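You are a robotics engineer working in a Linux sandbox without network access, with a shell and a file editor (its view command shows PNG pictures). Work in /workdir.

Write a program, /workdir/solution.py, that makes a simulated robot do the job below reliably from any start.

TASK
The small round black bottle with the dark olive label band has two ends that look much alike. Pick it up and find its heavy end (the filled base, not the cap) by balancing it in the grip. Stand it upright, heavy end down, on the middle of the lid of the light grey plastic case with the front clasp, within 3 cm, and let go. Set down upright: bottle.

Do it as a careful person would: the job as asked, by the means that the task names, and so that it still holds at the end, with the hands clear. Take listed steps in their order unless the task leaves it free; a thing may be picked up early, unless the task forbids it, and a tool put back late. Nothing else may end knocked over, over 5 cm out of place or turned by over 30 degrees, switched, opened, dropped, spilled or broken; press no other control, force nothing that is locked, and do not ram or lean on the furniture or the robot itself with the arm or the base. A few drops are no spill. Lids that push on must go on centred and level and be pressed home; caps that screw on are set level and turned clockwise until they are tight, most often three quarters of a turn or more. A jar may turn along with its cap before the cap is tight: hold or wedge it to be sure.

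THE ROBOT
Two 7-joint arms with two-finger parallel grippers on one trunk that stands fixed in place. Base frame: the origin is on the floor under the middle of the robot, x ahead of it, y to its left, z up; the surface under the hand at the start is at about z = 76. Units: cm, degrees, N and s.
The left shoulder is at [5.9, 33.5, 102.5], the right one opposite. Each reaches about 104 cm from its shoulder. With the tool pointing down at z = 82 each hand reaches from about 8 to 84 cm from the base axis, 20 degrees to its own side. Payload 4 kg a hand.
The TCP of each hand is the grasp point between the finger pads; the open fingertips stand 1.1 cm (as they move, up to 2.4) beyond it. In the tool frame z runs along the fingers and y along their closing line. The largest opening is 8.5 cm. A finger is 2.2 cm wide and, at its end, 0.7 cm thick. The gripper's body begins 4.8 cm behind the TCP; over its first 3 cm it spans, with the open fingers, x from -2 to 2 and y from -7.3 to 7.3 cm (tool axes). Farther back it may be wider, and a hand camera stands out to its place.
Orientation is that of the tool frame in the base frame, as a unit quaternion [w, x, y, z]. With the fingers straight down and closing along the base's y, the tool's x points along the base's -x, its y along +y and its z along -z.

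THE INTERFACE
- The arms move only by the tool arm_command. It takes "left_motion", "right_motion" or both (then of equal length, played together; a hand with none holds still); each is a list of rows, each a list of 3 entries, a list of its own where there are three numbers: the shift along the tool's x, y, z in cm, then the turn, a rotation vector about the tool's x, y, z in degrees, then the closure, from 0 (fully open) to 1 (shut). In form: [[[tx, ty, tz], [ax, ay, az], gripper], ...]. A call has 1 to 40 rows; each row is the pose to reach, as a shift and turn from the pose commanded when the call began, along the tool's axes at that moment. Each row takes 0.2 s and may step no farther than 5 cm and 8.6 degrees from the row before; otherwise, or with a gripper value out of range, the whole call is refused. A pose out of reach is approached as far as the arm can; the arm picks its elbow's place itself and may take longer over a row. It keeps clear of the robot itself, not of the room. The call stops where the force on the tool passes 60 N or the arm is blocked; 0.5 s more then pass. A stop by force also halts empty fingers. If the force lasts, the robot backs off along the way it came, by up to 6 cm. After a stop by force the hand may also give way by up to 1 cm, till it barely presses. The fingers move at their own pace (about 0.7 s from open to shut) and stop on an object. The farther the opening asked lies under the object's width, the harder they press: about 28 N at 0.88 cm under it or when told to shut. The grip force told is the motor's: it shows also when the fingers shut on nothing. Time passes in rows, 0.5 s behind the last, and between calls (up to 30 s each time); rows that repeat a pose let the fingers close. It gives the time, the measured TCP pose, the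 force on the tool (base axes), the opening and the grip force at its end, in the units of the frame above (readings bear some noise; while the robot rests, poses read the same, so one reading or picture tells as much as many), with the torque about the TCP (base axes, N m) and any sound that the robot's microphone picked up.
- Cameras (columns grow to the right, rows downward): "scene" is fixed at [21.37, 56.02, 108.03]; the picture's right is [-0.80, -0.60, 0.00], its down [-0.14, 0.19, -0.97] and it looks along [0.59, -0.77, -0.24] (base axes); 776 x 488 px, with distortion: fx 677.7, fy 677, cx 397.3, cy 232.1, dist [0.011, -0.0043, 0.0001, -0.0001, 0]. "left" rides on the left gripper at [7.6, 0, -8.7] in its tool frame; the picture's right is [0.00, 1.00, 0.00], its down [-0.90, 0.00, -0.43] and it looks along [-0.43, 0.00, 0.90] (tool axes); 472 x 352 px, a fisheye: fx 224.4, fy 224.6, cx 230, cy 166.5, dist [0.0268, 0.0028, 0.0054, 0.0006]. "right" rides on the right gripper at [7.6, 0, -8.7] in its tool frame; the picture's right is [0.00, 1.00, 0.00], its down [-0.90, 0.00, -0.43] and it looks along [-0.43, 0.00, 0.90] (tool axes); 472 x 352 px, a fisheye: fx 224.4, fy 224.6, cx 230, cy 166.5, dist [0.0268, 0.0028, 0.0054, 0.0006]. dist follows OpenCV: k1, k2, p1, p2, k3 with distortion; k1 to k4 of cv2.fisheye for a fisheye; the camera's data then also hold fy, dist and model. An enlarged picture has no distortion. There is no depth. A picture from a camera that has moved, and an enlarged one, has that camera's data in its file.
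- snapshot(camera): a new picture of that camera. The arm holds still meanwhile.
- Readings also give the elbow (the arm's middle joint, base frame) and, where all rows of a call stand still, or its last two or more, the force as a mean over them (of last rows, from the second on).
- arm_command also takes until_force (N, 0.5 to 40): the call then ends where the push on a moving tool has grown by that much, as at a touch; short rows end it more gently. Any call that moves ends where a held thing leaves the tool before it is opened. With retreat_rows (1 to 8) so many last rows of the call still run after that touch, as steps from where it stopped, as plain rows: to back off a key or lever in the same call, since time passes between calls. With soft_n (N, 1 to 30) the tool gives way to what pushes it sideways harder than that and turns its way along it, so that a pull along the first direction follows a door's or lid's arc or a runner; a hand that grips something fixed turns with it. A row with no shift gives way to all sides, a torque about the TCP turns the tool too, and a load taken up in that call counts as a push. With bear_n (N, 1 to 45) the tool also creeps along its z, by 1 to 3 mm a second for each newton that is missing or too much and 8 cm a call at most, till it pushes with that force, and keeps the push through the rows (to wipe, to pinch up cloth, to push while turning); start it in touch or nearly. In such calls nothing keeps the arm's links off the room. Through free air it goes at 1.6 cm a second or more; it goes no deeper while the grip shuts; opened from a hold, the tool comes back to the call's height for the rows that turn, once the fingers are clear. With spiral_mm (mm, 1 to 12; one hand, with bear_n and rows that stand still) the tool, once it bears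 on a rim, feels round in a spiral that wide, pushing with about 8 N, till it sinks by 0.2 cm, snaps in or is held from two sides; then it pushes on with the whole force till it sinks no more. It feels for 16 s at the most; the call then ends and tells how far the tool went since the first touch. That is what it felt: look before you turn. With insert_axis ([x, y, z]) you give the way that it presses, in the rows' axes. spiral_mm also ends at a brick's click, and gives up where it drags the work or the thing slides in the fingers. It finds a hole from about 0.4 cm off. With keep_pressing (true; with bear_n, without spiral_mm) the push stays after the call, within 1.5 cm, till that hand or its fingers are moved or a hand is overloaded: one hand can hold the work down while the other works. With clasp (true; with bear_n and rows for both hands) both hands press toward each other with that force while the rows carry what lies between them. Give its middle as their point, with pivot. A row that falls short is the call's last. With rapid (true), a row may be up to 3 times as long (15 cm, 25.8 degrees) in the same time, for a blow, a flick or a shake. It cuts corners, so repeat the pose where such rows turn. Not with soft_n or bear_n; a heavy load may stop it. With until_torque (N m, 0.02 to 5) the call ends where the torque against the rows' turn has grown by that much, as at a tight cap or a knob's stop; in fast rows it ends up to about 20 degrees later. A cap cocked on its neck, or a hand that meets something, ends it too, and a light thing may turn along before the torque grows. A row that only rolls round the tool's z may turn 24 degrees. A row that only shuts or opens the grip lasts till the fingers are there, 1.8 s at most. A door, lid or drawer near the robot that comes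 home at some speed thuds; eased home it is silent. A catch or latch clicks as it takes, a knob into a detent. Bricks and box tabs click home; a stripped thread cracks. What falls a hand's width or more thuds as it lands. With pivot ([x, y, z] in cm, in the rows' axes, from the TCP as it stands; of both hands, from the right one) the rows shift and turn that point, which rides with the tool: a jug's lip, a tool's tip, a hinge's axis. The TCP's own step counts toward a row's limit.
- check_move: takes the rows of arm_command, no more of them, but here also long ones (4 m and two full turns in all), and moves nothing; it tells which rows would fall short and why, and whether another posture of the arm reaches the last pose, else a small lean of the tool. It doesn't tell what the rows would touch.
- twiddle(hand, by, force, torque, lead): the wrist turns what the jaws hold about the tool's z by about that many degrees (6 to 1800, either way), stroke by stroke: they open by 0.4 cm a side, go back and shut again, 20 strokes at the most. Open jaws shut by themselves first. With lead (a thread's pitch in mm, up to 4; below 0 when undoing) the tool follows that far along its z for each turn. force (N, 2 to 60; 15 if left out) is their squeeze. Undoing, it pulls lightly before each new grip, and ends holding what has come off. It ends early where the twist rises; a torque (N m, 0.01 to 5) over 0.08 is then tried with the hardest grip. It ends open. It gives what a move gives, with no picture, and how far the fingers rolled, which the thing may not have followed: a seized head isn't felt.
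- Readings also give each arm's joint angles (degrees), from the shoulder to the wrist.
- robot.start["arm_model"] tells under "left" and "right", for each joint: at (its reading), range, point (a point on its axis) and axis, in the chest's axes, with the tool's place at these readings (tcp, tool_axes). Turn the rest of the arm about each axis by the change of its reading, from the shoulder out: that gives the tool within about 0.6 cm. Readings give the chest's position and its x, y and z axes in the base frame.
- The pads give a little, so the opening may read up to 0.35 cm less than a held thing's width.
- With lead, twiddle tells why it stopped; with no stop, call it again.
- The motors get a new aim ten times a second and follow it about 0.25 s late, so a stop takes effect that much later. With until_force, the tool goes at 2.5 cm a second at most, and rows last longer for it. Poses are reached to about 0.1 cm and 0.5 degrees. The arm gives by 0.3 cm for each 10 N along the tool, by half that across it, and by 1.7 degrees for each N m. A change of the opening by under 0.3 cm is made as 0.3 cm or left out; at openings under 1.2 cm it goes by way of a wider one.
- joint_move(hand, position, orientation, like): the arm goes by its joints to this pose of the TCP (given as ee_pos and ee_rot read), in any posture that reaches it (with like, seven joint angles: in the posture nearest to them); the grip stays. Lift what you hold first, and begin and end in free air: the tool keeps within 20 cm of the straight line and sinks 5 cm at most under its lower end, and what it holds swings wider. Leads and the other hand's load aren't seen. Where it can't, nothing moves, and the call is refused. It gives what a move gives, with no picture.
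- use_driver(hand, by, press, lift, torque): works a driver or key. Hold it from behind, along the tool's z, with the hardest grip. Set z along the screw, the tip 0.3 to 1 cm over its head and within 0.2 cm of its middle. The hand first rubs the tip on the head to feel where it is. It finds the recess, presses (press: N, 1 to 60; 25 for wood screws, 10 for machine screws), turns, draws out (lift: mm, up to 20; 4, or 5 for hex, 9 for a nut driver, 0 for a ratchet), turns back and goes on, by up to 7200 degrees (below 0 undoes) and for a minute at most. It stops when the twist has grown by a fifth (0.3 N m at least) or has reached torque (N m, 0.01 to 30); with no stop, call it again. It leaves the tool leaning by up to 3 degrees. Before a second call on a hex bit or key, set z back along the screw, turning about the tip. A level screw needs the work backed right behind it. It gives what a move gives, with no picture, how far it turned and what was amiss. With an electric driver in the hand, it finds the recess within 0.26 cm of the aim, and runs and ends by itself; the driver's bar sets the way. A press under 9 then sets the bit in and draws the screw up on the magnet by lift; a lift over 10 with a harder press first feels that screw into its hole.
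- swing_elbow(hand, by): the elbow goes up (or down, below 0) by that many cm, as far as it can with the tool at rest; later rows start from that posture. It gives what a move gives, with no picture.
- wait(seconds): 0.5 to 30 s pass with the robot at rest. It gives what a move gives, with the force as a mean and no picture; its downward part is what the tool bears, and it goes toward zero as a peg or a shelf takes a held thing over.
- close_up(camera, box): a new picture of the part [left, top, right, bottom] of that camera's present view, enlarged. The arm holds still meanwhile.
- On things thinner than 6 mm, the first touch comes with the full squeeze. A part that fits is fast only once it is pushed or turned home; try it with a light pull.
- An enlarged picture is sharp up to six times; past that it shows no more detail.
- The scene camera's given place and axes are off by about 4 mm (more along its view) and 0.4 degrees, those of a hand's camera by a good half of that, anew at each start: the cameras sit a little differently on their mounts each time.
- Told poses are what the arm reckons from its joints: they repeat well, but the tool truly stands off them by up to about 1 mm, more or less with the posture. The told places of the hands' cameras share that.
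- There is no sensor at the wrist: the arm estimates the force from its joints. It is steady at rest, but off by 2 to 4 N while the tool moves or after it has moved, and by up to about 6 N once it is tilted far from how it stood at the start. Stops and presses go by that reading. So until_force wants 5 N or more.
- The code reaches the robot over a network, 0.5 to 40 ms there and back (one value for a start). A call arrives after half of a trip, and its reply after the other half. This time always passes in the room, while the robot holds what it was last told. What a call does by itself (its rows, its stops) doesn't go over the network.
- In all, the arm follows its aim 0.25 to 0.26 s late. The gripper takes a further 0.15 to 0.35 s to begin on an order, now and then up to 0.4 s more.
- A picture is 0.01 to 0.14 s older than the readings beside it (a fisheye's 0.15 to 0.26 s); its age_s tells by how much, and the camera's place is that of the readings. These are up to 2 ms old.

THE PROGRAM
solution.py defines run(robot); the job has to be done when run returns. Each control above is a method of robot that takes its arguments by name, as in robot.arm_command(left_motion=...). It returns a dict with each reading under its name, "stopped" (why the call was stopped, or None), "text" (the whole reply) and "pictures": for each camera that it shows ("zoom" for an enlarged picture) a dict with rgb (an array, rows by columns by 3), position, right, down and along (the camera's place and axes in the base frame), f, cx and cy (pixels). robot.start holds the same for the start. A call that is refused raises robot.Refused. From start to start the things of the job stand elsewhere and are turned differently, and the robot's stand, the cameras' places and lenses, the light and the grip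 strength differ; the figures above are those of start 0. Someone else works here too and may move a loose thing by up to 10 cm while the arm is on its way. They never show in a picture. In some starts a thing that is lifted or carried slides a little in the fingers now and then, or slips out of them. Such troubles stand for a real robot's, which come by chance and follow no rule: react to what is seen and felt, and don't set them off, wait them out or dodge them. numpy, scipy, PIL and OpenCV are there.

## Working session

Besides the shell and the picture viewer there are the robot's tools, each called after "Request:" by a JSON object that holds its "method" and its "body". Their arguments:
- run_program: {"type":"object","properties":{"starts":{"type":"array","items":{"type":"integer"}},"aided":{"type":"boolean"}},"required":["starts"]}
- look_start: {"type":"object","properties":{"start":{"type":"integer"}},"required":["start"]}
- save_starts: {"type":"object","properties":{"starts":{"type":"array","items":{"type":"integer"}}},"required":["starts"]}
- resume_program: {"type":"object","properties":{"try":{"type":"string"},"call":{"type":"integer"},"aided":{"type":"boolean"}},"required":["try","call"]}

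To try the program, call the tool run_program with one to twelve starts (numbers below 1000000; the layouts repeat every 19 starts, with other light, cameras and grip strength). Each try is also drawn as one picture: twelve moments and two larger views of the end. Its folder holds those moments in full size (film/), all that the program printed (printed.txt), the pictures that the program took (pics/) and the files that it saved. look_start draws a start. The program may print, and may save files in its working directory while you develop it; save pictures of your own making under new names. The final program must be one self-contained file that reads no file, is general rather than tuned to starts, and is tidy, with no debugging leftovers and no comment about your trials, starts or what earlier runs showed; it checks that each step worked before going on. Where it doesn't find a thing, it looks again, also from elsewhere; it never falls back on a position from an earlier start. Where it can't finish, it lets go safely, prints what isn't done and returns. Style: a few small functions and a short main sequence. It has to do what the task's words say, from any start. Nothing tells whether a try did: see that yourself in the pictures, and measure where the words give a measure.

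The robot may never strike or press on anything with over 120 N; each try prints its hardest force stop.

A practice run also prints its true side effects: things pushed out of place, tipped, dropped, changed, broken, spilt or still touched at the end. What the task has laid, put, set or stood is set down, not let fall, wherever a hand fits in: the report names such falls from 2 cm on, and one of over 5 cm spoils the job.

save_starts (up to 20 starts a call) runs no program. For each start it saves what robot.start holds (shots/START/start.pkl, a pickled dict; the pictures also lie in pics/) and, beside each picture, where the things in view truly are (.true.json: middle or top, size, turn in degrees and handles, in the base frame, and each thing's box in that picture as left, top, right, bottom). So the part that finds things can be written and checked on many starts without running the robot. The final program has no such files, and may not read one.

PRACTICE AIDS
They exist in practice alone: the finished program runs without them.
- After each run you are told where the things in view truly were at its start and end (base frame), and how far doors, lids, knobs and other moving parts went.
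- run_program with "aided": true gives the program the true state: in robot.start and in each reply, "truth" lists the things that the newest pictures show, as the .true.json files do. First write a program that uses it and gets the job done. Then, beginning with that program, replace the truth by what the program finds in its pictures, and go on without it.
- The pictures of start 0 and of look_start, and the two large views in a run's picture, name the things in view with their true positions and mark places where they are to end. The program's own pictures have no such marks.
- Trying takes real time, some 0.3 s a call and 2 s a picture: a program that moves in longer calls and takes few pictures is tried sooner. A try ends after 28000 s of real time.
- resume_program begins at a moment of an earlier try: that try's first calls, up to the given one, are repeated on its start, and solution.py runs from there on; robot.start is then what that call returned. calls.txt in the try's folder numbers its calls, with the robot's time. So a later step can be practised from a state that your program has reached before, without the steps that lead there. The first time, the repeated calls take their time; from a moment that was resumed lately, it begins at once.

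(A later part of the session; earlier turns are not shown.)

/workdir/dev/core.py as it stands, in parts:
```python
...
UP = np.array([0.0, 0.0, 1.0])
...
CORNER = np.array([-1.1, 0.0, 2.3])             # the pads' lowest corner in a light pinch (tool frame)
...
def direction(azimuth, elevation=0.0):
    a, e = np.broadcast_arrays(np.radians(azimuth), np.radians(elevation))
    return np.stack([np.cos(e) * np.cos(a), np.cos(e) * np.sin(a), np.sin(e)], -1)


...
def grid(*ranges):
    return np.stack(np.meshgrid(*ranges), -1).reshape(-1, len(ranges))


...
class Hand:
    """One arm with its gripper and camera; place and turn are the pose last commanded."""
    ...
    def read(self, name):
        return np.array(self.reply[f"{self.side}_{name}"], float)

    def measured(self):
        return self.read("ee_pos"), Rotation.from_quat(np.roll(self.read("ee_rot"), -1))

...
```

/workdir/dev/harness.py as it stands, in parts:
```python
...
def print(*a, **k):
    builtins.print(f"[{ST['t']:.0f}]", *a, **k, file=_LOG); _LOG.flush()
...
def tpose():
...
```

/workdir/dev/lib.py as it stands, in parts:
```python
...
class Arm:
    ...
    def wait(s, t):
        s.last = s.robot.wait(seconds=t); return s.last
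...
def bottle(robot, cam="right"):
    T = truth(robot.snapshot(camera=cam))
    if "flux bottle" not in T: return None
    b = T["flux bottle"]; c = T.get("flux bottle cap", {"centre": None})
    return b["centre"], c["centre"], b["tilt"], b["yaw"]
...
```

```bash
cd /workdir; cat dev/harness.py; cat dev/x6.py; cat dev/lg.sh dev/rec.sh; ls runs | tail -5
```

```text
# ======================= development harness =======================
import pickle, builtins, traceback
np.set_printoptions(precision=2, suppress=True, linewidth=200)
_LOG = open("log.txt", "w"); DATA = []; ST = {"truth": {}, "t": 0}
def print(*a, **k):
    builtins.print(f"[{ST['t']:.0f}]", *a, **k, file=_LOG); _LOG.flush()
class Spy:
    def __init__(s, r): s.r = r; s.start = r.start; s.Refused = r.Refused
    def __getattr__(s, n):
        f = getattr(s.r, n)
        def g(**k):
            try: o = f(**k)
            except s.r.Refused as e: print("   REFUSED", n, e); raise
            if "t" in o: ST["t"] = o["t"]
            if n in ("snapshot", "close_up"):
                ST["truth"] = {t["name"]: t for t in o.get("truth", [])}
                ST["pic"] = list(o["pictures"].values())[0]
            if o.get("stopped"): print("   stopped:", o["stopped"][28:75], o.get("right_ee_pos"))
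            if n == "arm_command" and "right_motion" in k and k["right_motion"][-1][2] > 0.9 and "truth" in o:
                ST["truth"] = {t["name"]: t for t in o["truth"]}; t = tpose()
                if t is not None:
                    R = Rotation.from_quat(np.roll(o["right_ee_rot"], -1)).inv()
                    print("   held", np.array(o["right_ee_pos"]), "tool", R.apply(t[:3] - o["right_ee_pos"]), R.apply(direction(*t[3:])), o["right_width"], o["right_grip_force"])
            if n == "check_move" and "every row is in reach" not in o["text"]: print("   check:", o["text"][:400])
            return o
        return g
def tpose():
    T = ST["truth"]
    if "flux bottle" not in T: return None
    az, el = T["flux bottle"]["yaw"] + 90, T["flux bottle"]["tilt"] - 90
    b = np.array(T["flux bottle"]["centre"]); u = direction(az, el)
    if "flux bottle cap" in T:
        c = np.array(T["flux bottle cap"]["centre"])
        if abs(el) < 60 and (b - c) @ u < 0: az += 180; u = direction(az, el)
        if unit(b - c) @ u < 0.99: u = unit(b - c); az, el = np.degrees(np.arctan2(u[1], u[0])), np.degrees(np.arcsin(u[2]))
        return np.r_[(b - 0.2 * u + c + 1.4 * u) / 2, wrap(az), el]
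    return np.r_[b - 0.2 * u, wrap(az), el]
_fit = View.fit; FITS = []
def _spyfit(s, *a):
    o = _fit(s, *a); FITS.append(o); return o
View.fit = _spyfit
def keep(tag, hand, **k):
    DATA.append(dict(tag=tag, pic=ST["pic"], truth={n: t for n, t in ST["truth"].items() if n in ("flux bottle", "flux bottle cap", "socket set case")}, tpose=tpose(), err=hand.turn.apply(hand.camera_error), place=hand.place, att=hand.attitude, **k))
_near = bottle_near; FAR = []
def bottle_near(hand, place, postures):
    FITS.clear(); o = _near(hand, place, postures); t = tpose()
    print("   near" if len(postures) == 1 else "   far", place[:2], "->", o[0], "err", None if t is None else np.r_[(o[0] - t)[:3], np.degrees(np.arccos(min(1, direction(*o[0][3:]) @ direction(*t[3:]))))], np.array([f[1] for f in FITS]))
    if len(postures) > 1: FAR.append(o[1])
    keep("near", hand, at=place, postures=postures, out=o); return o
_case = case_near
def case_near(view, place, span, least):
    FITS.clear(); o = _case(view, place, span, least); T = ST["truth"].get("socket set case")
    print("   case", FITS[0][0], "err", None if T is None else FITS[0][0][:2] - T["centre"][:2], round(FITS[0][1], 2)); DATA.append(dict(tag="case", pic=ST["pic"], eye=view.eye, span=span, out=FITS[0], truth=T)); return o
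_inh = look_in_hand
def look_in_hand(hand, heavy):
    FITS.clear()
    try: o = _inh(hand, heavy)
    finally:
        t = tpose(); print("   inhand", FITS[0][0], "err", None if t is None else (FITS[0][0] - t)[:3], round(FITS[0][1], 2)); keep("inhand", hand, out=FITS[0])
    print("   seat", o); return o
_ch = choose_heading
def choose_heading(bottle, case, heavy, failures):
    o = _ch(bottle, case, heavy, failures); print("HEADING", round(o), "bottle", bottle, "heavy", heavy); return o
_sv = survey
def survey(hand):
    FAR.clear(); o = None
    try: o = _sv(hand); return o
    finally: t = tpose(); print("SURVEY", np.sort(FAR)[::-1][:6], len(FAR), "truth", t, "" if t is None or o is None else f"err {norm(o[0][:3] - t[:3]):.2f} {np.degrees(np.arccos(min(1, direction(*o[0][3:]) @ direction(*t[3:])))):.0f}")
_spots = dark_spots
def dark_spots(view, case):
    DATA.append(dict(tag="survey", pic=view.data, eye=view.eye, tpose=tpose(), case=case)); return _spots(view, case)
_law = lift_and_watch
def lift_and_watch(hand, bottle, lever):
    t0 = tpose(); o = _law(hand, bottle, lever); t = tpose()
    if t is not None and t0 is not None: print("   LIFT", f"lever {lever:.2f} swing {o[0]:.1f} slide {o[1]:.1f} true {t[4]-t0[4]:.0f} dz {t[2]-t0[2]:.2f}")
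    keep("lifted", hand, bottle=bottle, lever=lever, out=o); return o
_sq = Hand.squeeze
def _spysq(s):
    o = _sq(s); print(f"   sq {s.closure:.3f} {o:.2f}"); return o
Hand.squeeze = _spysq
_cal = calibrate
def calibrate(hand):
    FITS.clear(); _cal(hand); print("   calib", hand.camera_error, FITS[-1][1]); keep("pads", hand)
for _n in ("lay_out", "stand_on_lid", "balance", "set_down"):
    def _mk(f, n):
        def g(*a): print(">>", n); return f(*a)
        return g
    globals()[_n] = _mk(globals()[_n], _n)
_run = run
def scenario(robot): pass
def run(robot):
    robot = Spy(robot)
    try:
        scenario(robot); _run(robot)
    except Exception: print(traceback.format_exc())
    finally: pickle.dump(DATA, open("data.pkl", "wb"))
# recovery test: drop the bottle at random, let the program finish, repeat
judge = lambda trials: (1, 2.3)
DROPS = 5; SEED = 1
_sv2 = survey
def survey(hand):
    S = ST.setdefault("drop", dict(n=0, rng=np.random.default_rng(int(hand.robot.start["right_ee_pos"][0] * 100) + SEED)))
    bottle, case, view = _sv2(hand); rng = S["rng"]; t = tpose()
    done = t is not None and t[4] < -80 and norm(t[:2] - case[:2]) < 2.5 and norm(bottle[:2] - case[:2]) < 2 and bottle[4] < -45
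    if done: print("SUCCESS", t); S["since"] = 0
    S["since"] = S.get("since", 0) + 1
    if S["since"] > 8: raise SystemExit
    if (done or (S["n"] == 0 and "home" in S)) and S["n"] < DROPS:
        S["n"] += 1; f = rng.uniform(0, 0.8)
        p = S["home"] * (1 - f) + case[:2] * f + rng.normal(size=2) * 1.5 - [2, 0]
        att = (ahead(p) + rng.uniform(-30, 30), LEAN, rng.uniform(0, 180))
        print("DROP", S["n"], p, np.array(att))
        try:
            pick_up(hand, bottle, ahead(bottle) if stands(bottle) else bottle[3], CARRY_HEIGHT + 0.7)
            carry(hand, np.r_[p, CARRY_HEIGHT + 0.7], (*att[:2], hand.attitude[2])); hand.move(hand.place, att)
            if norm(p - case[:2]) > 11: carry(hand, np.r_[p, 81.5], att)
        except Trouble as e: print(e)
        hand.fingers(0.3); hand.robot.wait(seconds=2); set_down(hand)
        return _sv2(hand)
    if "home" not in S: S["home"] = bottle[:2]; S["first"] = True
    return bottle, case, view
_ch2 = choose_heading
def choose_heading(*a):
    if ST["drop"].pop("first", False): raise Trouble("test")
    return _ch2(*a)
ROUNDS = 40
_run3 = run
def run(robot):
    try: _run3(robot)
    except SystemExit: pass
#!/bin/bash
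# brief log
for d in "$@"; do echo "== $d"; grep -v -E "sq 0|   near |   far |Pinched|   held |   seat|changed by as much|>> set_down|calib" $d/log.txt | cut -c1-150 | tr -s ' '; done
#!/bin/bash
for d in "$@"; do echo; echo "== $d"; grep -E "SURVEY|HEADING|DROP|Starting|check|REFUSED|Done|Not done|Trace|Error" $d/log.txt | grep -v ": test" | tr -s ' ' | sed -E 's/SURVEY \[([0-9.]+) .* ([0-9]+) truth/S \1 \2/; s/HEADING (-?[0-9]+).*/H\1/; s/Starting over: (a move ended early \()?(stopped in row [0-9]+ \(right hand\): )?/!! /; s/(DROP [0-9]).*/\1/' | awk '{ if ($2 ~ /^H-?[0-9]/) printf " %s", $2; else printf "\n%s", substr($0,1,100) }'; done; echo
026_start48
027_start32
027_start35
027_start45
027_start47
```

```bash
cd /workdir/dev && cat core.py harness.py > ../solution.py && python -c "import ast;ast.parse(open('../solution.py').read())"
```

```text
(no output)
```

Request:
{"method": "run_program", "body": {"starts": [50,51,52,53,54,55]}}

```text
start 50: the program ran to its end; ended at 207 s after 243 calls; force stops 0; side effects: none; picture: runs/028_start50/film.png
truly, at the start (base frame, cm): flux bottle middle [68.1, -6.6, 77.6], turned -93.0 degrees; socket set case middle [72.2, 14.3, 78.0], turned -101.0 degrees; flux bottle cap middle [66.5, -6.5, 77.7], turned -93.0 degrees; desk display middle [77.0, -7.0, 81.0], turned -91.0 degrees
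truly, at the end (base frame, cm): flux bottle middle [72.1, 13.6, 82.0], turned 139.0 degrees; socket set case middle [72.2, 14.3, 78.0], turned -101.0 degrees; flux bottle cap middle [72.1, 13.6, 83.6], turned 139.0 degrees; desk display middle [77.0, -7.0, 81.0], turned -91.0 degrees; extension cord middle [87.0, -15.3, 76.4]
truly, parts that move: wire stripper handle turns from 0 (shut) to 18 (open) degrees: 0 at the start, 0 to 0 on the way, 0 at the end; spinner wheel turns from 0 (shut) to 360 (open) degrees: -0 at the start, -0 to -0 on the way, -0 at the end; white dimmer knob turns from 0 (shut) to 300 (open) degrees: 0 at the start, 0 to 0 on the way, 0 at the end; clamp strap slides from 2 (shut) to 0 (open) mm: 0.1 at the start, 0.1 to 0.1 on the way, 0.1 at the end; near clamp screw turns from 720 (shut) to 0 (open) degrees: 0 at the start, 0 to 0 on the way, 0 at the end; far clamp screw turns from 720 (shut) to 0 (open) degrees: 0 at the start, 0 to 0 on the way, 0 at the end

start 51: the program ran to its end; ended at 217 s after 257 calls; force stops 0; side effects: none; picture: runs/028_start51/film.png
truly, at the start (base frame, cm): flux bottle middle [73.1, -6.6, 77.6], turned -93.0 degrees; socket set case middle [76.8, 13.5, 78.0], turned -14.0 degrees; flux bottle cap middle [71.5, -6.5, 77.7], turned -93.0 degrees; desk display middle [82.0, -7.0, 81.0], turned -91.0 degrees; extension cord middle [92.0, -15.3, 76.4]
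truly, at the end (base frame, cm): flux bottle middle [76.9, 12.8, 82.0], turned 136.0 degrees; socket set case middle [76.8, 13.5, 78.0], turned -14.0 degrees; flux bottle cap middle [76.9, 12.8, 83.6], turned 136.0 degrees; desk display middle [82.0, -7.0, 81.0], turned -91.0 degrees
truly, parts that move: near clamp screw turns from 720 (shut) to 0 (open) degrees: 0 at the start, 0 to 0 on the way, 0 at the end; wire stripper handle turns from 0 (shut) to 18 (open) degrees: 0 at the start, 0 to 0 on the way, 0 at the end; clamp strap slides from 2 (shut) to 0 (open) mm: 0.1 at the start, 0.1 to 0.1 on the way, 0.1 at the end; white dimmer knob turns from 0 (shut) to 300 (open) degrees: 0 at the start, 0 to 0 on the way, 0 at the end; first plate screw turns from 1080 (shut) to 0 (open) degrees: 1080 at the start, 1080 to 1080 on the way, 1080 at the end; far clamp screw turns from 720 (shut) to 0 (open) degrees: 0 at the start, 0 to 0 on the way, 0 at the end

start 52: the program ran to its end; ended at 238 s after 282 calls; force stops 0; side effects: none; picture: runs/028_start52/film.png
truly, at the start (base frame, cm): flux bottle middle [73.1, -11.6, 77.6], turned -93.0 degrees; socket set case middle [74.5, 10.5, 78.0], turned 10.0 degrees; flux bottle cap middle [71.5, -11.5, 77.7], turned -93.0 degrees; desk display middle [82.0, -12.0, 81.0], turned -91.0 degrees; loyalty card middle [92.4, 26.4, 76.0], turned -101.0 degrees; black patch cable middle [88.3, 49.1, 76.3]
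truly, at the end (base frame, cm): flux bottle middle [74.5, 10.4, 82.0], turned 135.0 degrees; socket set case middle [74.5, 10.5, 78.0], turned 9.0 degrees; flux bottle cap middle [74.5, 10.4, 83.6], turned 135.0 degrees; desk display middle [82.0, -12.0, 81.0], turned -91.0 degrees
truly, parts that move: wire stripper handle turns from 0 (shut) to 18 (open) degrees: 0 at the start, 0 to 0 on the way, 0 at the end; spinner wheel turns from 0 (shut) to 360 (open) degrees: -0 at the start, -0 to -0 on the way, -0 at the end; white dimmer knob turns from 0 (shut) to 300 (open) degrees: 0 at the start, 0 to 0 on the way, 0 at the end; clamp strap slides from 2 (shut) to 0 (open) mm: 0.1 at the start, 0.1 to 0.1 on the way, 0.1 at the end; near clamp screw turns from 720 (shut) to 0 (open) degrees: 0 at the start, 0 to 0 on the way, 0 at the end; far clamp screw turns from 720 (shut) to 0 (open) degrees: 0 at the start, 0 to 0 on the way, 0 at the end

start 53: the program ran to its end; ended at 462 s after 605 calls; force stops 0; side effects: none; picture: runs/028_start53/film.png
truly, at the start (base frame, cm): flux bottle middle [73.1, -6.6, 77.6], turned -93.0 degrees; socket set case middle [74.5, 13.4, 78.0], turned 120.0 degrees; flux bottle cap middle [71.5, -6.5, 77.7], turned -93.0 degrees; desk display middle [82.0, -7.0, 81.0], turned -91.0 degrees
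truly, at the end (base frame, cm): flux bottle middle [74.7, 13.4, 82.0], turned 135.0 degrees; socket set case middle [74.5, 13.4, 78.0], turned 120.0 degrees; flux bottle cap middle [74.7, 13.4, 83.6], turned 135.0 degrees; desk display middle [82.0, -7.0, 81.0], turned -91.0 degrees
truly, parts that move: wire stripper handle turns from 0 (shut) to 18 (open) degrees: 0 at the start, 0 to 0 on the way, 0 at the end; spinner wheel turns from 0 (shut) to 360 (open) degrees: -0 at the start, -0 to -0 on the way, -0 at the end; white dimmer knob turns from 0 (shut) to 300 (open) degrees: 0 at the start, 0 to 0 on the way, 0 at the end; clamp strap slides from 2 (shut) to 0 (open) mm: 0.1 at the start, 0.1 to 0.1 on the way, 0.1 at the end; near clamp screw turns from 720 (shut) to 0 (open) degrees: 0 at the start, 0 to 0 on the way, 0 at the end; far clamp screw turns from 720 (shut) to 0 (open) degrees: 0 at the start, 0 to 0 on the way, 0 at the end

start 54: the program ran to its end; ended at 206 s after 247 calls; force stops 0; side effects: none; picture: runs/028_start54/film.png
truly, at the start (base frame, cm): flux bottle middle [63.1, -16.6, 77.6], turned -93.0 degrees; socket set case middle [68.6, 4.4, 78.0], turned -81.0 degrees; flux bottle cap middle [61.5, -16.5, 77.7], turned -93.0 degrees; loyalty card middle [82.4, 21.4, 76.0], turned -101.0 degrees; desk display middle [72.0, -17.0, 81.0], turned -91.0 degrees; mounting screw middle [84.3, 4.7, 76.3], turned 6.0 degrees; screw bag middle [84.5, 3.9, 76.5], its own corners [[79.8, 2.5, 76.5], [85.9, -0.8, 76.4], [89.0, 5.1, 76.5], [83.1, 8.3, 76.6]], 100% lying open; white dimmer knob middle [89.2, 12.6, 81.4], turned to 0.0 degrees (shut 0.0, open 300.0); mounting screw middle [84.7, 3.7, 76.3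], turned 13.0 degrees; white dimmer middle [89.2, 12.6, 79.3], turned -82.0 degrees; plastic vial middle [86.3, 30.8, 76.4], turned -86.0 degrees; mounting screw middle [85.2, 2.8, 76.2], turned 18.0 degrees; black patch cable middle [78.3, 44.1, 76.3]; white metal box middle [89.3, 11.8, 78.0], turned -82.0 degrees; first plate screw middle [89.8, 8.4, 80.6], turned to 1080.0 degrees (shut 1080.0, open 0.0); narrow screw tin lid middle [91.7, 26.6, 83.4], turned -90.0 degrees
truly, at the end (base frame, cm): flux bottle middle [68.0, 3.8, 82.0], turned 134.0 degrees; socket set case middle [68.6, 4.4, 78.0], turned -81.0 degrees; flux bottle cap middle [68.0, 3.8, 83.6], turned 134.0 degrees; desk display middle [72.0, -17.0, 81.0], turned -91.0 degrees; black patch cable middle [78.3, 44.1, 76.3]; screw bag middle [84.5, 3.9, 76.5], its own corners [[79.8, 2.5, 76.5], [85.9, -0.8, 76.4], [89.0, 5.1, 76.5], [83.1, 8.3, 76.6]], 100% lying open; mounting screw middle [84.3, 4.7, 76.3], turned 6.0 degrees; mounting screw middle [84.7, 3.7, 76.3], turned 13.0 degrees; mounting screw middle [85.2, 2.8, 76.2], turned 18.0 degrees; extension cord middle [86.0, -11.7, 76.6]; extension cord middle [82.0, -25.3, 76.4]; near clamp screw middle [89.0, 5.8, 78.7], turned to 0.0 degrees (shut 720.0, open 0.0); long screwdriver middle [92.4, -2.0, 77.1], turned 67.0 degrees
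truly, parts that move: white dimmer knob turns from 0 (shut) to 300 (open) degrees: 0 at the start, 0 to 0 on the way, 0 at the end; first plate screw turns from 1080 (shut) to 0 (open) degrees: 1080 at the start, 1080 to 1080 on the way, 1080 at the end; near clamp screw turns from 720 (shut) to 0 (open) degrees: 0 at the start, 0 to 0 on the way, 0 at the end; wire stripper handle turns from 0 (shut) to 18 (open) degrees: 0 at the start, 0 to 0 on the way, 0 at the end; clamp strap slides from 2 (shut) to 0 (open) mm: 0.1 at the start, 0.1 to 0.1 on the way, 0.1 at the end; far clamp screw turns from 720 (shut) to 0 (open) degrees: 0 at the start, 0 to 0 on the way, 0 at the end

start 55: the program ran to its end; ended at 333 s after 393 calls; force stops 0; side effects: none; picture: runs/028_start55/film.png
truly, at the start (base frame, cm): flux bottle middle [73.1, -6.6, 77.6], turned -93.0 degrees; socket set case middle [73.7, 15.5, 78.0], turned -85.0 degrees; flux bottle cap middle [71.5, -6.5, 77.7], turned -93.0 degrees; desk display middle [82.0, -7.0, 81.0], turned -91.0 degrees
truly, at the end (base frame, cm): flux bottle middle [73.9, 15.3, 82.0], turned 142.0 degrees; socket set case middle [73.7, 15.5, 78.0], turned -85.0 degrees; flux bottle cap middle [73.9, 15.3, 83.6], turned 142.0 degrees; desk display middle [82.0, -7.0, 81.0], turned -91.0 degrees
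truly, parts that move: near clamp screw turns from 720 (shut) to 0 (open) degrees: 0 at the start, 0 to 0 on the way, 0 at the end; wire stripper handle turns from 0 (shut) to 18 (open) degrees: 0 at the start, 0 to 0 on the way, 0 at the end; spinner wheel turns from 0 (shut) to 360 (open) degrees: -0 at the start, -0 to -0 on the way, -0 at the end; clamp strap slides from 2 (shut) to 0 (open) mm: 0.1 at the start, 0.1 to 0.1 on the way, 0.1 at the end; white dimmer knob turns from 0 (shut) to 300 (open) degrees: 0 at the start, 0 to 0 on the way, 0 at the end; first plate screw turns from 1080 (shut) to 0 (open) degrees: 1080 at the start, 1080 to 1080 on the way, 1080 at the end; far clamp screw turns from 720 (shut) to 0 (open) degrees: 0 at the start, 0 to 0 on the way, 0 at the end
```

```bash
cd /workdir; for d in runs/028_*; do echo "== $d"; grep -E "Pinched|Starting|Done|Not done|HEADING|SURVEY|check|REFUSED|Trace|stopped" $d/log.txt | grep -v "changed by as much" | cut -c1-140 | tr -s ' '; done
```

```text
== runs/028_start50
[23] SURVEY [0.42 0.12 0.11 0.11 0.1 ] 5 truth None 
[23] HEADING -3 bottle [68.09 -6.46 77.67 -2.6 0. ] heavy 0
[59] Pinched -1.1 cm from the middle with 2.4 N: swung by -16 degrees.
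[79] Pinched +1.2 cm from the middle with 2.6 N: swung by +2 degrees.
[100] Pinched -1.1 cm from the middle with 2.3 N: swung by -8 degrees.
[122] Pinched +1.0 cm from the middle with 2.7 N: swung by +2 degrees.
[144] Pinched -1.0 cm from the middle with 2.4 N: swung by -8 degrees.
[152] SURVEY [0.42 0.12 0.11 0.11 0.11] 5 truth None 
[152] HEADING -4 bottle [68. -6.86 77.67 -3.84 0. ] heavy 1
[203] SURVEY [0.61 0.6 0.2 0.13 0.12] 5 truth None 
[203] Done: the bottle stands on its heavy end in the middle of the lid.
== runs/028_start51
[24] SURVEY [0.36 0.15 0.15 0.13 0.1 ] 5 truth None 
[24] HEADING -4 bottle [72.87 -6.36 77.67 -3.65 0. ] heavy 0
[49] Pinched -1.2 cm from the middle with 2.5 N: swung by -4 degrees.
[74] Pinched +0.9 cm from the middle with 2.7 N: swung by -2 degrees.
[85] Pinched -1.1 cm from the middle with 2.1 N: swung by -9 degrees.
[115] Pinched +1.2 cm from the middle with 2.9 N: swung by -2 degrees.
[126] Pinched -0.9 cm from the middle with 1.9 N: swung by -20 degrees.
[148] Pinched +1.0 cm from the middle with 2.8 N: swung by -3 degrees.
[156] SURVEY [0.34 0.16 0.14 0.1 0.09] 5 truth None 
[156] HEADING -2 bottle [73. -7.11 77.67 -1.75 0. ] heavy 1
[214] SURVEY [0.48 0.48 0.21 0.18 0.12] 5 truth None 
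[214] Done: the bottle stands on its heavy end in the middle of the lid.
== runs/028_start52
[25] SURVEY [0.41 0.18 0.16 0.14 0.14] 5 truth None 
[25] HEADING -5 bottle [ 72.97 -11.6 77.67 -4.63 0. ] heavy 0
[100] Pinched +1.2 cm from the middle with 3.2 N: swung by +2 degrees.
[111] Pinched -1.0 cm from the middle with 1.8 N: swung by -10 degrees.
[133] Pinched +1.5 cm from the middle with 3.7 N: swung by -2 degrees.
[144] Pinched -0.8 cm from the middle with 1.9 N: swung by -8 degrees.
[165] Pinched +1.5 cm from the middle with 3.5 N: swung by -3 degrees.
[176] Pinched -0.9 cm from the middle with 1.8 N: swung by -9 degrees.
[185] SURVEY [0.44 0.19 0.15 0.12 0.11] 5 truth None 
[185] HEADING -2 bottle [ 73.07 -11.32 77.67 -2.5 0. ] heavy 1
[234] SURVEY [0.59 0.59 0.56 0.21 0.17] 5 truth None 
[234] Done: the bottle stands on its heavy end in the middle of the lid.
== runs/028_start53
[23] SURVEY [0.38 0.2 0.19 0.13 0.11] 5 truth None 
[23] HEADING -4 bottle [73.04 -6.6 77.67 -3.62 0. ] heavy 0
[57] Pinched -0.8 cm from the middle with 2.3 N: swung by -2 degrees.
[72] Pinched +1.2 cm from the middle with 2.2 N: swung by +21 degrees.
[93] Pinched -1.3 cm from the middle with 3.3 N: swung by -2 degrees.
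[104] Pinched +1.0 cm from the middle with 1.9 N: swung by +14 degrees.
[128] Pinched -0.8 cm from the middle with 2.6 N: swung by -22 degrees.
[139] Pinched +0.8 cm from the middle with 1.7 N: swung by +4 degrees.
[164] Pinched -1.4 cm from the middle with 3.8 N: swung by -2 degrees.
[175] Pinched +0.6 cm from the middle with 1.4 N: swung by +4 degrees.
[195] Pinched -0.8 cm from the middle with 2.1 N: swung by -15 degrees.
[206] Pinched +0.7 cm from the middle with 1.8 N: swung by +3 degrees.
[216] Pinched -0.9 cm from the middle with 1.5 N: swung by -27 degrees.
[227] Pinched +0.6 cm from the middle with 1.7 N: swung by +8 degrees.
[235] SURVEY [0.4 0.19 0.18 0.15 0.12] 5 truth None 
[235] HEADING -2 bottle [73.31 -5.25 77.67 -1.56 0. ] heavy 0
[266] Pinched -0.7 cm from the middle with 2.5 N: swung by -18 degrees.
[306] Pinched -0.9 cm from the middle with 1.9 N: swung by -21 degrees.
[326] Pinched +1.0 cm from the middle with 3.2 N: swung by +0 degrees.
[337] Pinched -0.7 cm from the middle with 1.7 N: swung by -22 degrees.
[358] Pinched +1.0 cm from the middle with 2.9 N: swung by -3 degrees.
[368] Pinched -0.7 cm from the middle with 2.5 N: swung by -22 degrees.
[389] Pinched +1.1 cm from the middle with 3.1 N: swung by -2 degrees.
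[400] Pinched -0.9 cm from the middle with 1.9 N: swung by -18 degrees.
[409] SURVEY [0.4 0.21 0.19 0.14 0.09] 5 truth None 
[409] HEADING 0 bottle [73.13 -6.19 77.67 -0.12 0. ] heavy 1
[458] SURVEY [0.53 0.52 0.22 0.22 0.18] 5 truth None 
[458] Done: the bottle stands on its heavy end in the middle of the lid.
== runs/028_start54
[23] SURVEY [0.46 0.12 0.12 0.1 0.08] 5 truth None 
[23] HEADING -4 bottle [ 63.13 -16.64 77.67 -3.88 0. ] heavy 0
[47] Pinched -1.3 cm from the middle with 2.9 N: swung by -6 degrees.
[77] Pinched +1.2 cm from the middle with 3.2 N: swung by -2 degrees.
[88] Pinched -1.3 cm from the middle with 3.0 N: swung by -14 degrees.
[109] Pinched +1.3 cm from the middle with 3.5 N: swung by +0 degrees.
[120] Pinched -1.3 cm from the middle with 2.6 N: swung by -9 degrees.
[142] Pinched +1.4 cm from the middle with 3.5 N: swung by +0 degrees.
[150] SURVEY [0.45 0.14 0.13 0.12 0.08] 5 truth None 
[150] HEADING -8 bottle [ 63.2 -17.82 77.67 352.05 0. ] heavy 1
[202] SURVEY [0.49 0.49 0.21 0.14 0.1 ] 5 truth None 
[202] Done: the bottle stands on its heavy end in the middle of the lid.
== runs/028_start55
[24] SURVEY [0.37 0.18 0.16 0.15 0.12] 5 truth None 
[24] HEADING -3 bottle [ 72.92 -6.43 77.67 356.61 0. ] heavy 0
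[79] Pinched -1.1 cm from the middle with 2.4 N: swung by -12 degrees.
[115] Pinched +1.4 cm from the middle with 3.7 N: swung by +4 degrees.
[136] Pinched -0.8 cm from the middle with 2.8 N: swung by +0 degrees.
[158] Pinched +1.0 cm from the middle with 3.4 N: swung by -2 degrees.
[174] Pinched -1.0 cm from the middle with 2.8 N: swung by -4 degrees.
[196] Pinched +1.1 cm from the middle with 3.4 N: swung by -2 degrees.
[207] Pinched -1.0 cm from the middle with 2.6 N: swung by -6 degrees.
[229] Pinched +1.1 cm from the middle with 3.4 N: swung by -2 degrees.
[240] Pinched -1.0 cm from the middle with 2.4 N: swung by -14 degrees.
[268] Pinched +1.3 cm from the middle with 3.3 N: swung by -3 degrees.
[277] SURVEY [0.34 0.18 0.17 0.15 0.08] 5 truth None 
[277] HEADING 2 bottle [73.1 -6.03 77.67 2.29 0. ] heavy 1
[329] SURVEY [0.53 0.52 0.2 0.17 0.13] 5 truth None 
[329] Done: the bottle stands on its heavy end in the middle of the lid.
```

View /workdir/runs/028_start53/film.png

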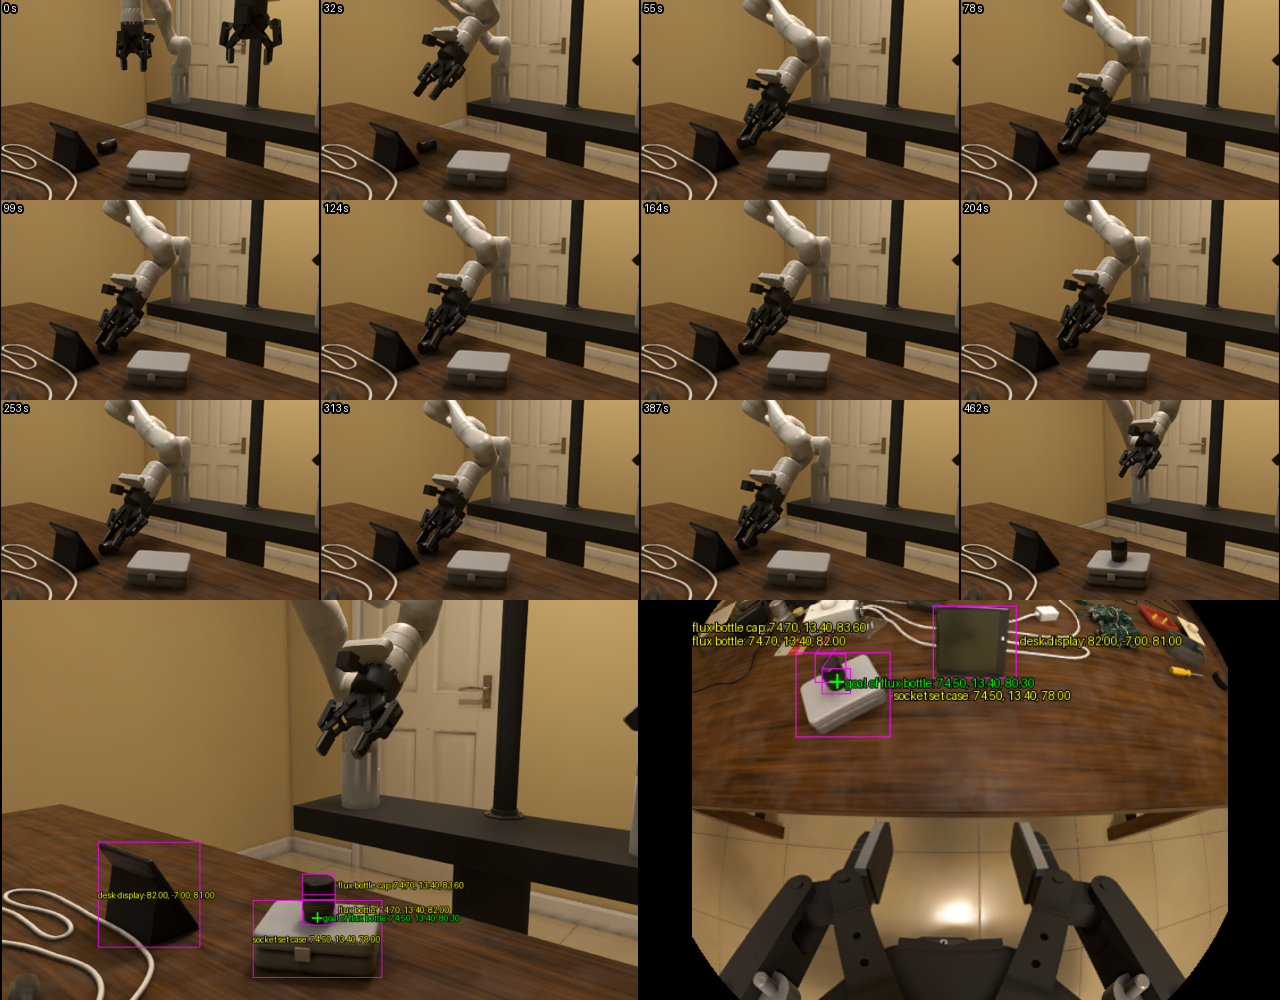

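```bash
cd /workdir; cat > dev/trials.py <<'E'
import re,glob,numpy as np,sys
sys.path.insert(0,'dev')
from scipy.special import expit
import core
def load():
    R={}
    for d in sorted(glob.glob('runs/*')):
        for f in ('log.txt','printed.txt'):
            try: t=open(d+'/'+f).read()
            except: continue
            m=re.findall(r'Pinched ([-+.\d]+) cm from the middle with ([.\d]+) N: swung by ([-+\d]+)',t)
            if m: R[d]=np.array(m,float); break
    return R
def lead(trials,s=0.12,e=0.04):
    centre, need = core.grid(np.r_[-0.6:-0.15:0.05, 0.2:0.65:0.05], np.arange(1.4, 3.25, 0.1)).T
    b=np.ones(len(centre))
    for lever,sq,tp in trials:
        t=expit((abs(lever-centre)-sq/need)/s); b*=e+(1-2*e)*(t if tp else 1-t)
    return np.log(b[centre>0].sum()/b[centre<0].sum())
if __name__=='__main__':
    R=load()
    for d,a in R.items():
        T=[(l,s,np.sign(l)*w>4) for l,s,w in a]
        print(d,' '.join(f"{lead(T[:i+1]):.1f}" for i in range(len(T))))
    import matplotlib; matplotlib.use('Agg'); import matplotlib.pyplot as plt
    A=np.vstack(list(R.values())); j=np.random.default_rng(0).uniform(-.04,.04,(len(A),2))
    tp=np.sign(A[:,0])*A[:,2]>4
    plt.figure(figsize=(10,6)); plt.scatter(A[:,0]+j[:,0],A[:,1]+j[:,1],c=np.where(tp,'r','b'),s=14); plt.grid(); plt.savefig('dev/tr.png')
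E
python dev/trials.py; grep -E "sq |near|Pinched" runs/028_start53/log.txt | head -75 | cut -c1-110 | tr -s ' '
```

```text
runs/013_start35 1.4
runs/014_start32 1.4 3.2 4.4 5.8 7.2 8.4
runs/014_start35 0.8 3.1 4.3 6.8 7.1
runs/020_start36 1.6 3.0 5.0 2.9 4.2 6.3 7.4
runs/020_start37 -1.3 0.2 2.1 3.4 5.4 7.0
runs/020_start40 1.7 2.8 5.2 6.2 8.9
runs/020_start41 -1.1 0.2 1.7 2.5 0.1 0.2 2.7 3.9 6.5 6.6 5.2 5.5 7.9
runs/021_start42 -1.1 0.3 1.7 3.8 5.2 6.7 8.6 9.8 12.2
runs/021_start43 0.9 3.3 3.8 6.4 6.8 9.5
runs/021_start45 -1.3 1.2 2.3 5.0 5.8 8.1
runs/021_start46 2.3 3.4 5.1 3.7 2.5 4.5
runs/021_start47 1.6 -0.5 0.1 2.3 3.6 5.9 7.5
runs/021_start48 1.8 3.1 4.7 6.0 7.5
runs/021_start49 2.2 3.6 5.8 6.7 8.4
runs/028_start50 1.6 3.7 5.0 6.5 8.1
runs/028_start51 -1.5 -0.8 0.9 1.8 3.8 4.2
runs/028_start52 0.9 2.7 3.4 5.8 6.3 8.4
runs/028_start53 -1.0 -2.6 -3.4 -5.0 -3.1 -1.1 -1.9 -0.6 1.9 2.5 4.2 2.5 4.2 5.3 6.0 7.5 8.5 10.4 11.2 12.4
runs/028_start54 1.5 3.1 4.6 5.9 6.8 8.3
runs/028_start55 1.6 3.1 2.4 2.7 2.0 2.2 4.3 4.5 6.6 7.4
[32] near [73.04 -6.6 ] -> [73. -6.58 77.67 -3.26 0. ] err None [0.62]
[36] near [73. -6.58] -> [72.96 -6.53 77.67 -3.48 0. ] err None [0.66]
[36] near [72.96 -6.53] -> [72.95 -6.54 77.67 -3.72 0. ] err None [0.66]
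[43] sq 0.620 1.83
[48] sq 0.620 0.67
[52] sq 0.625 2.27
[52] near [72.95 -6.54] -> [72.95 -6.45 77.67 -2.59 0. ] err None [0.68]
[57] Pinched -0.8 cm from the middle with 2.3 N: swung by -2 degrees.
[58] near [72.95 -6.45] -> [72.98 -6.44 77.67 -2.48 0. ] err None [0.75]
[63] sq 0.620 0.00
[67] sq 0.625 2.20
[67] near [72.98 -6.44] -> [72.98 -6.3 77.67 -1.19 0. ] err None [0.46]
[72] Pinched +1.2 cm from the middle with 2.2 N: swung by +21 degrees.
[73] near [72.98 -6.3 ] -> [72.97 -6.29 77.67 -2.76 0. ] err None [0.58]
[78] sq 0.625 1.73
[83] sq 0.625 2.97
[88] sq 0.625 3.30
[88] near [72.97 -6.29] -> [72.99 -6.18 77.67 -2.4 0. ] err None [0.7]
[93] Pinched -1.3 cm from the middle with 3.3 N: swung by -2 degrees.
[94] near [72.99 -6.18] -> [73. -6.19 77.67 -2.53 0. ] err None [0.74]
[99] sq 0.625 1.93
[99] near [73. -6.19] -> [73.06 -5.91 77.67 -0.54 0. ] err None [0.45]
[104] Pinched +1.0 cm from the middle with 1.9 N: swung by +14 degrees.
[105] near [73.06 -5.91] -> [73.06 -6. 77.67 -1.52 0. ] err None [0.59]
[110] sq 0.625 31.40
[114] sq 0.620 2.07
[119] sq 0.620 0.63
[124] sq 0.625 2.57
[124] near [73.06 -6. ] -> [73.02 -5.95 77.67 -1.79 0. ] err None [0.68]
[128] Pinched -0.8 cm from the middle with 2.6 N: swung by -22 degrees.
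[129] near [73.02 -5.95] -> [73.01 -5.98 77.67 -1.69 0. ] err None [0.76]
[134] sq 0.625 1.70
[134] near [73.01 -5.98] -> [73.07 -5.78 77.67 -2.9 0. ] err None [0.49]
[139] Pinched +0.8 cm from the middle with 1.7 N: swung by +4 degrees.
[140] near [73.07 -5.78] -> [73.08 -5.85 77.67 -2.79 0. ] err None [0.56]
[145] sq 0.625 1.53
[150] sq 0.625 2.70
[155] sq 0.625 3.33
[160] sq 0.625 3.80
[160] near [73.08 -5.85] -> [73.12 -5.73 77.67 -2.4 0. ] err None [0.7]
[164] Pinched -1.4 cm from the middle with 3.8 N: swung by -2 degrees.
[165] near [73.12 -5.73] -> [73.09 -5.75 77.67 -2.2 0. ] err None [0.72]
[170] sq 0.625 1.37
[170] near [73.09 -5.75] -> [73.16 -5.58 77.67 -2.85 0. ] err None [0.49]
[175] Pinched +0.6 cm from the middle with 1.4 N: swung by +4 degrees.
[176] near [73.16 -5.58] -> [73.2 -5.6 77.67 -2.09 0. ] err None [0.59]
[181] sq 0.625 17.90
[185] sq 0.620 2.13
[190] sq 0.620 2.13
[190] near [73.2 -5.6] -> [73.19 -5.51 77.67 -2.7 0. ] err None [0.67]
[195] Pinched -0.8 cm from the middle with 2.1 N: swung by -15 degrees.
[196] near [73.19 -5.51] -> [73.17 -5.57 77.67 -2.15 0. ] err None [0.75]
[201] sq 0.625 1.77
[201] near [73.17 -5.57] -> [73.21 -5.34 77.67 0.25 0. ] err None [0.47]
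[206] Pinched +0.7 cm from the middle with 1.8 N: swung by +3 degrees.
[207] near [73.21 -5.34] -> [73.21 -5.44 77.67 -2.65 0. ] err None [0.62]
[212] sq 0.620 1.47
[212] near [73.21 -5.44] -> [73.24 -5.3 77.67 -2.28 0. ] err None [0.68]
[216] Pinched -0.9 cm from the middle with 1.5 N: swung by -27 degrees.
[217] near [73.24 -5.3 ] -> [73.19 -5.35 77.67 -2.36 0. ] err None [0.74]
[222] sq 0.625 1.67
[222] near [73.19 -5.35] -> [73.24 -5.16 77.67 -1.25 0. ] err None [0.47]
[227] Pinched +0.6 cm from the middle with 1.7 N: swung by +8 degrees.
[242] near [73.31 -5.25] -> [73.33 -5.27 77.67 -1.88 0. ] err None [0.62]
[247] near [73.33 -5.27] -> [73.3 -5.23 77.67 -2.15 0. ] err None [0.64]
[247] near [73.3 -5.23] -> [73.3 -5.23 77.67 -2.35 0. ] err None [0.62]
[253] sq 0.620 1.93
[258] sq 0.620 0.47
[262] sq 0.625 2.50
[262] near [73.3 -5.23] -> [73.3 -5.27 77.67 -1.28 0. ] err None [0.62]
[266] Pinched -0.7 cm from the middle with 2.5 N: swung by -18 degrees.
[267] near [73.3 -5.27] -> [73.3 -5.33 77.67 -2.18 0. ] err None [0.74]
[272] sq 0.620 0.13
[276] sq 0.625 2.03
[282] sq 0.625 0.50Traceback (most recent call last):
  File "/workdir/dev/trials.py", line 25, in <module>
    import matplotlib; matplotlib.use('Agg'); import matplotlib.pyplot as plt
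    ^^^^^^^^^^^^^^^^^
ModuleNotFoundError: No module named 'matplotlib'
```

```bash
cd /workdir; sed -n 40,52p runs/028_start53/calls.txt | cut -c1-260; ls runs/028_start53 dev; cat > dev/tr2.py <<'E'
import sys; sys.path.insert(0,'dev')
from trials import *
from scipy.optimize import minimize
R=load(); R={d:a for d,a in R.items() if d>='runs/020'}
need=np.arange(1.2,4,0.05)
def ll(p):
    c,s,e,h=p; s=abs(s); e=abs(e); tot=0
    for a in R.values():
        tp=np.sign(a[:,0])*a[:,2]>=4
        t=expit((abs(a[:,0,None]-c)-h-a[:,1,None]/need)/s)
        L=np.prod(e+(1-2*e)*np.where(tp[:,None],t,1-t),0); tot+=np.log(L.mean())
    return -tot
r=minimize(ll,[.35,.12,.02,0.01],method='Nelder-Mead'); print(r.x,r.fun,sum(map(len,R.values())))
A=np.vstack(list(R.values()))
for sd in(-1,1):
    B=A[np.sign(A[:,0])==sd]; B=B[np.argsort(abs(B[:,0]-0.35)/B[:,1])]
    print(sd,' '.join(f"{abs(l-.35)/s:.2f}:{sd*w:.0f}" for l,s,w in B))
E
python dev/tr2.py
```

```text
40 42.7 s wait
41 43.8 s arm_command
42 43.8 s check_move
43 44.7 s arm_command
44 45.8 s arm_command
45 46.8 s wait
46 47.9 s wait
47 49.0 s arm_command
48 50.1 s arm_command
49 51.1 s wait
50 52.1 s wait
51 52.1 s snapshot
52 52.1 s close_up
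dev:
core.py
core_v1.py
data.py
ds.py
e1.py
e2.py
e3.py
e4.py
e5.py
e6.py
e7.py
e8.py
harness.py
held.py
lg.sh
lib.py
mont.py
quiet.py
rec.sh
t1.py
t10.py
t11.py
t12.py
t13.py
t14.py
t15.py
t16.py
t17.py
t18.py
t2.py
t3.py
t4.py
t5.py
t6.py
t7.py
t8.py
t9.py
trials.py
vis.py
x1.py
x2.py
x3.py
x4.py
x5.py
x6.py

runs/028_start53:
calls.txt
data.pkl
film
film.png
log.txt
pics
printed.txt
solution.py
[ 1.27834365e+00  5.82156401e-01  5.18950738e-08 -3.78659499e-02] 50.6962038971276 128
-1 0.41:-0 0.42:22 0.42:18 0.43:16 0.43:4 0.44:22 0.45:15 0.45:8 0.46:15 0.46:2 0.48:4 0.50:24 0.50:2 0.50:2 0.52:6 0.53:20 0.53:2 0.53:21 0.53:14 0.53:2 0.54:14 0.54:16 0.55:18 0.55:15 0.55:14 0.55:10 0.55:22 0.56:14 0.56:14 0.56:2 0.56:8 0.57:6 0.57:10 0.58:8 0.59:9 0.59:10 0.60:15 0.60:20 0.60:16 0.60:12 0.61:20 0.61:12 0.61:8 0.61:18 0.61:2 0.62:22 0.62:4 0.62:10 0.63:8 0.63:20 0.63:9 0.64:10 0.65:9 0.65:21 0.66:26 0.66:21 0.66:18 0.66:20 0.69:21 0.69:9 0.69:9 0.69:21 0.70:2 0.74:18 0.75:10 0.76:22 0.79:10 0.83:27 0.96:27
1 0.15:8 0.16:3 0.18:4 0.19:-2 0.19:3 0.20:0 0.20:-2 0.22:3 0.22:-2 0.22:-2 0.22:-3 0.23:-3 0.23:3 0.23:3 0.24:8 0.24:2 0.24:-2 0.24:-2 0.26:0 0.26:0 0.26:6 0.26:3 0.26:4 0.27:-2 0.27:-3 0.27:2 0.27:0 0.28:-2 0.28:-2 0.28:2 0.28:4 0.29:-3 0.29:-2 0.30:0 0.30:-3 0.30:-3 0.30:20 0.30:2 0.31:-2 0.32:3 0.32:3 0.32:0 0.32:0 0.33:2 0.33:-3 0.33:-2 0.34:-2 0.34:-3 0.34:14 0.35:6 0.36:0 0.37:2 0.39:21 0.39:0 0.40:4 0.41:-3 0.42:-3 0.48:0 0.48:-2
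```

```bash
cd /workdir/dev; cat > x7.py <<'E'
# balancing statistics
_j = judge
def judge(trials):
    if len(trials) >= 20: raise SystemExit
    return 0, _j(trials)[1]
_sq2 = Hand.squeeze
def _s2(s):
    ST["sq"] = _sq2(s); return ST["sq"]
Hand.squeeze = _s2
_law2 = lift_and_watch
def lift_and_watch(hand, bottle, lever):
    t = tpose(); p, r = hand.measured(); u = direction(t[3]); v = np.cross(UP, u)
    c = p + r.apply(CORNER) - t[:3]; cc = hand.place + hand.turn.apply(CORNER) - t[:3]
    cm = p + r.apply(CORNER) - bottle[:3]
    w = hand.read("width"); yaw = np.degrees(r.apply([0, 1, 0]) @ u); rol = np.degrees(r.apply([0, 1, 0]) @ UP); f0 = hand.read("force")
    rest = hand.place; _m = hand.move
    def mv(*a, **k):
        _m(*a, **k)
        if "up" not in ST: ST["up"] = (np.mean([hand.read("grip_force")] + [hand.robot.wait(seconds=0.5)["right_grip_force"] for _ in range(0)]), hand.measured()[0][2] - p[2])
    ST.pop("up", None); hand.move = mv
    o = _law2(hand, bottle, lever); del hand.move
    t1 = DATA[-1]["tpose"]
    print("TRIAL", *[f"{x:.3f}" for x in (lever, cm @ u, c @ u, cc[2], c[2], c @ v, yaw, rol, w, ST["sq"], ST["up"][0], hand.read("grip_force"), ST["up"][1], o[0], o[1], t1[4] - t[4], t1[2] - t[2], hand.closure)])
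    return o
_run3 = run
def run(robot):
    try: _run3(robot)
    except SystemExit: pass
E
cat core.py harness.py x7.py > ../solution.py
```

```text
(no output)
```

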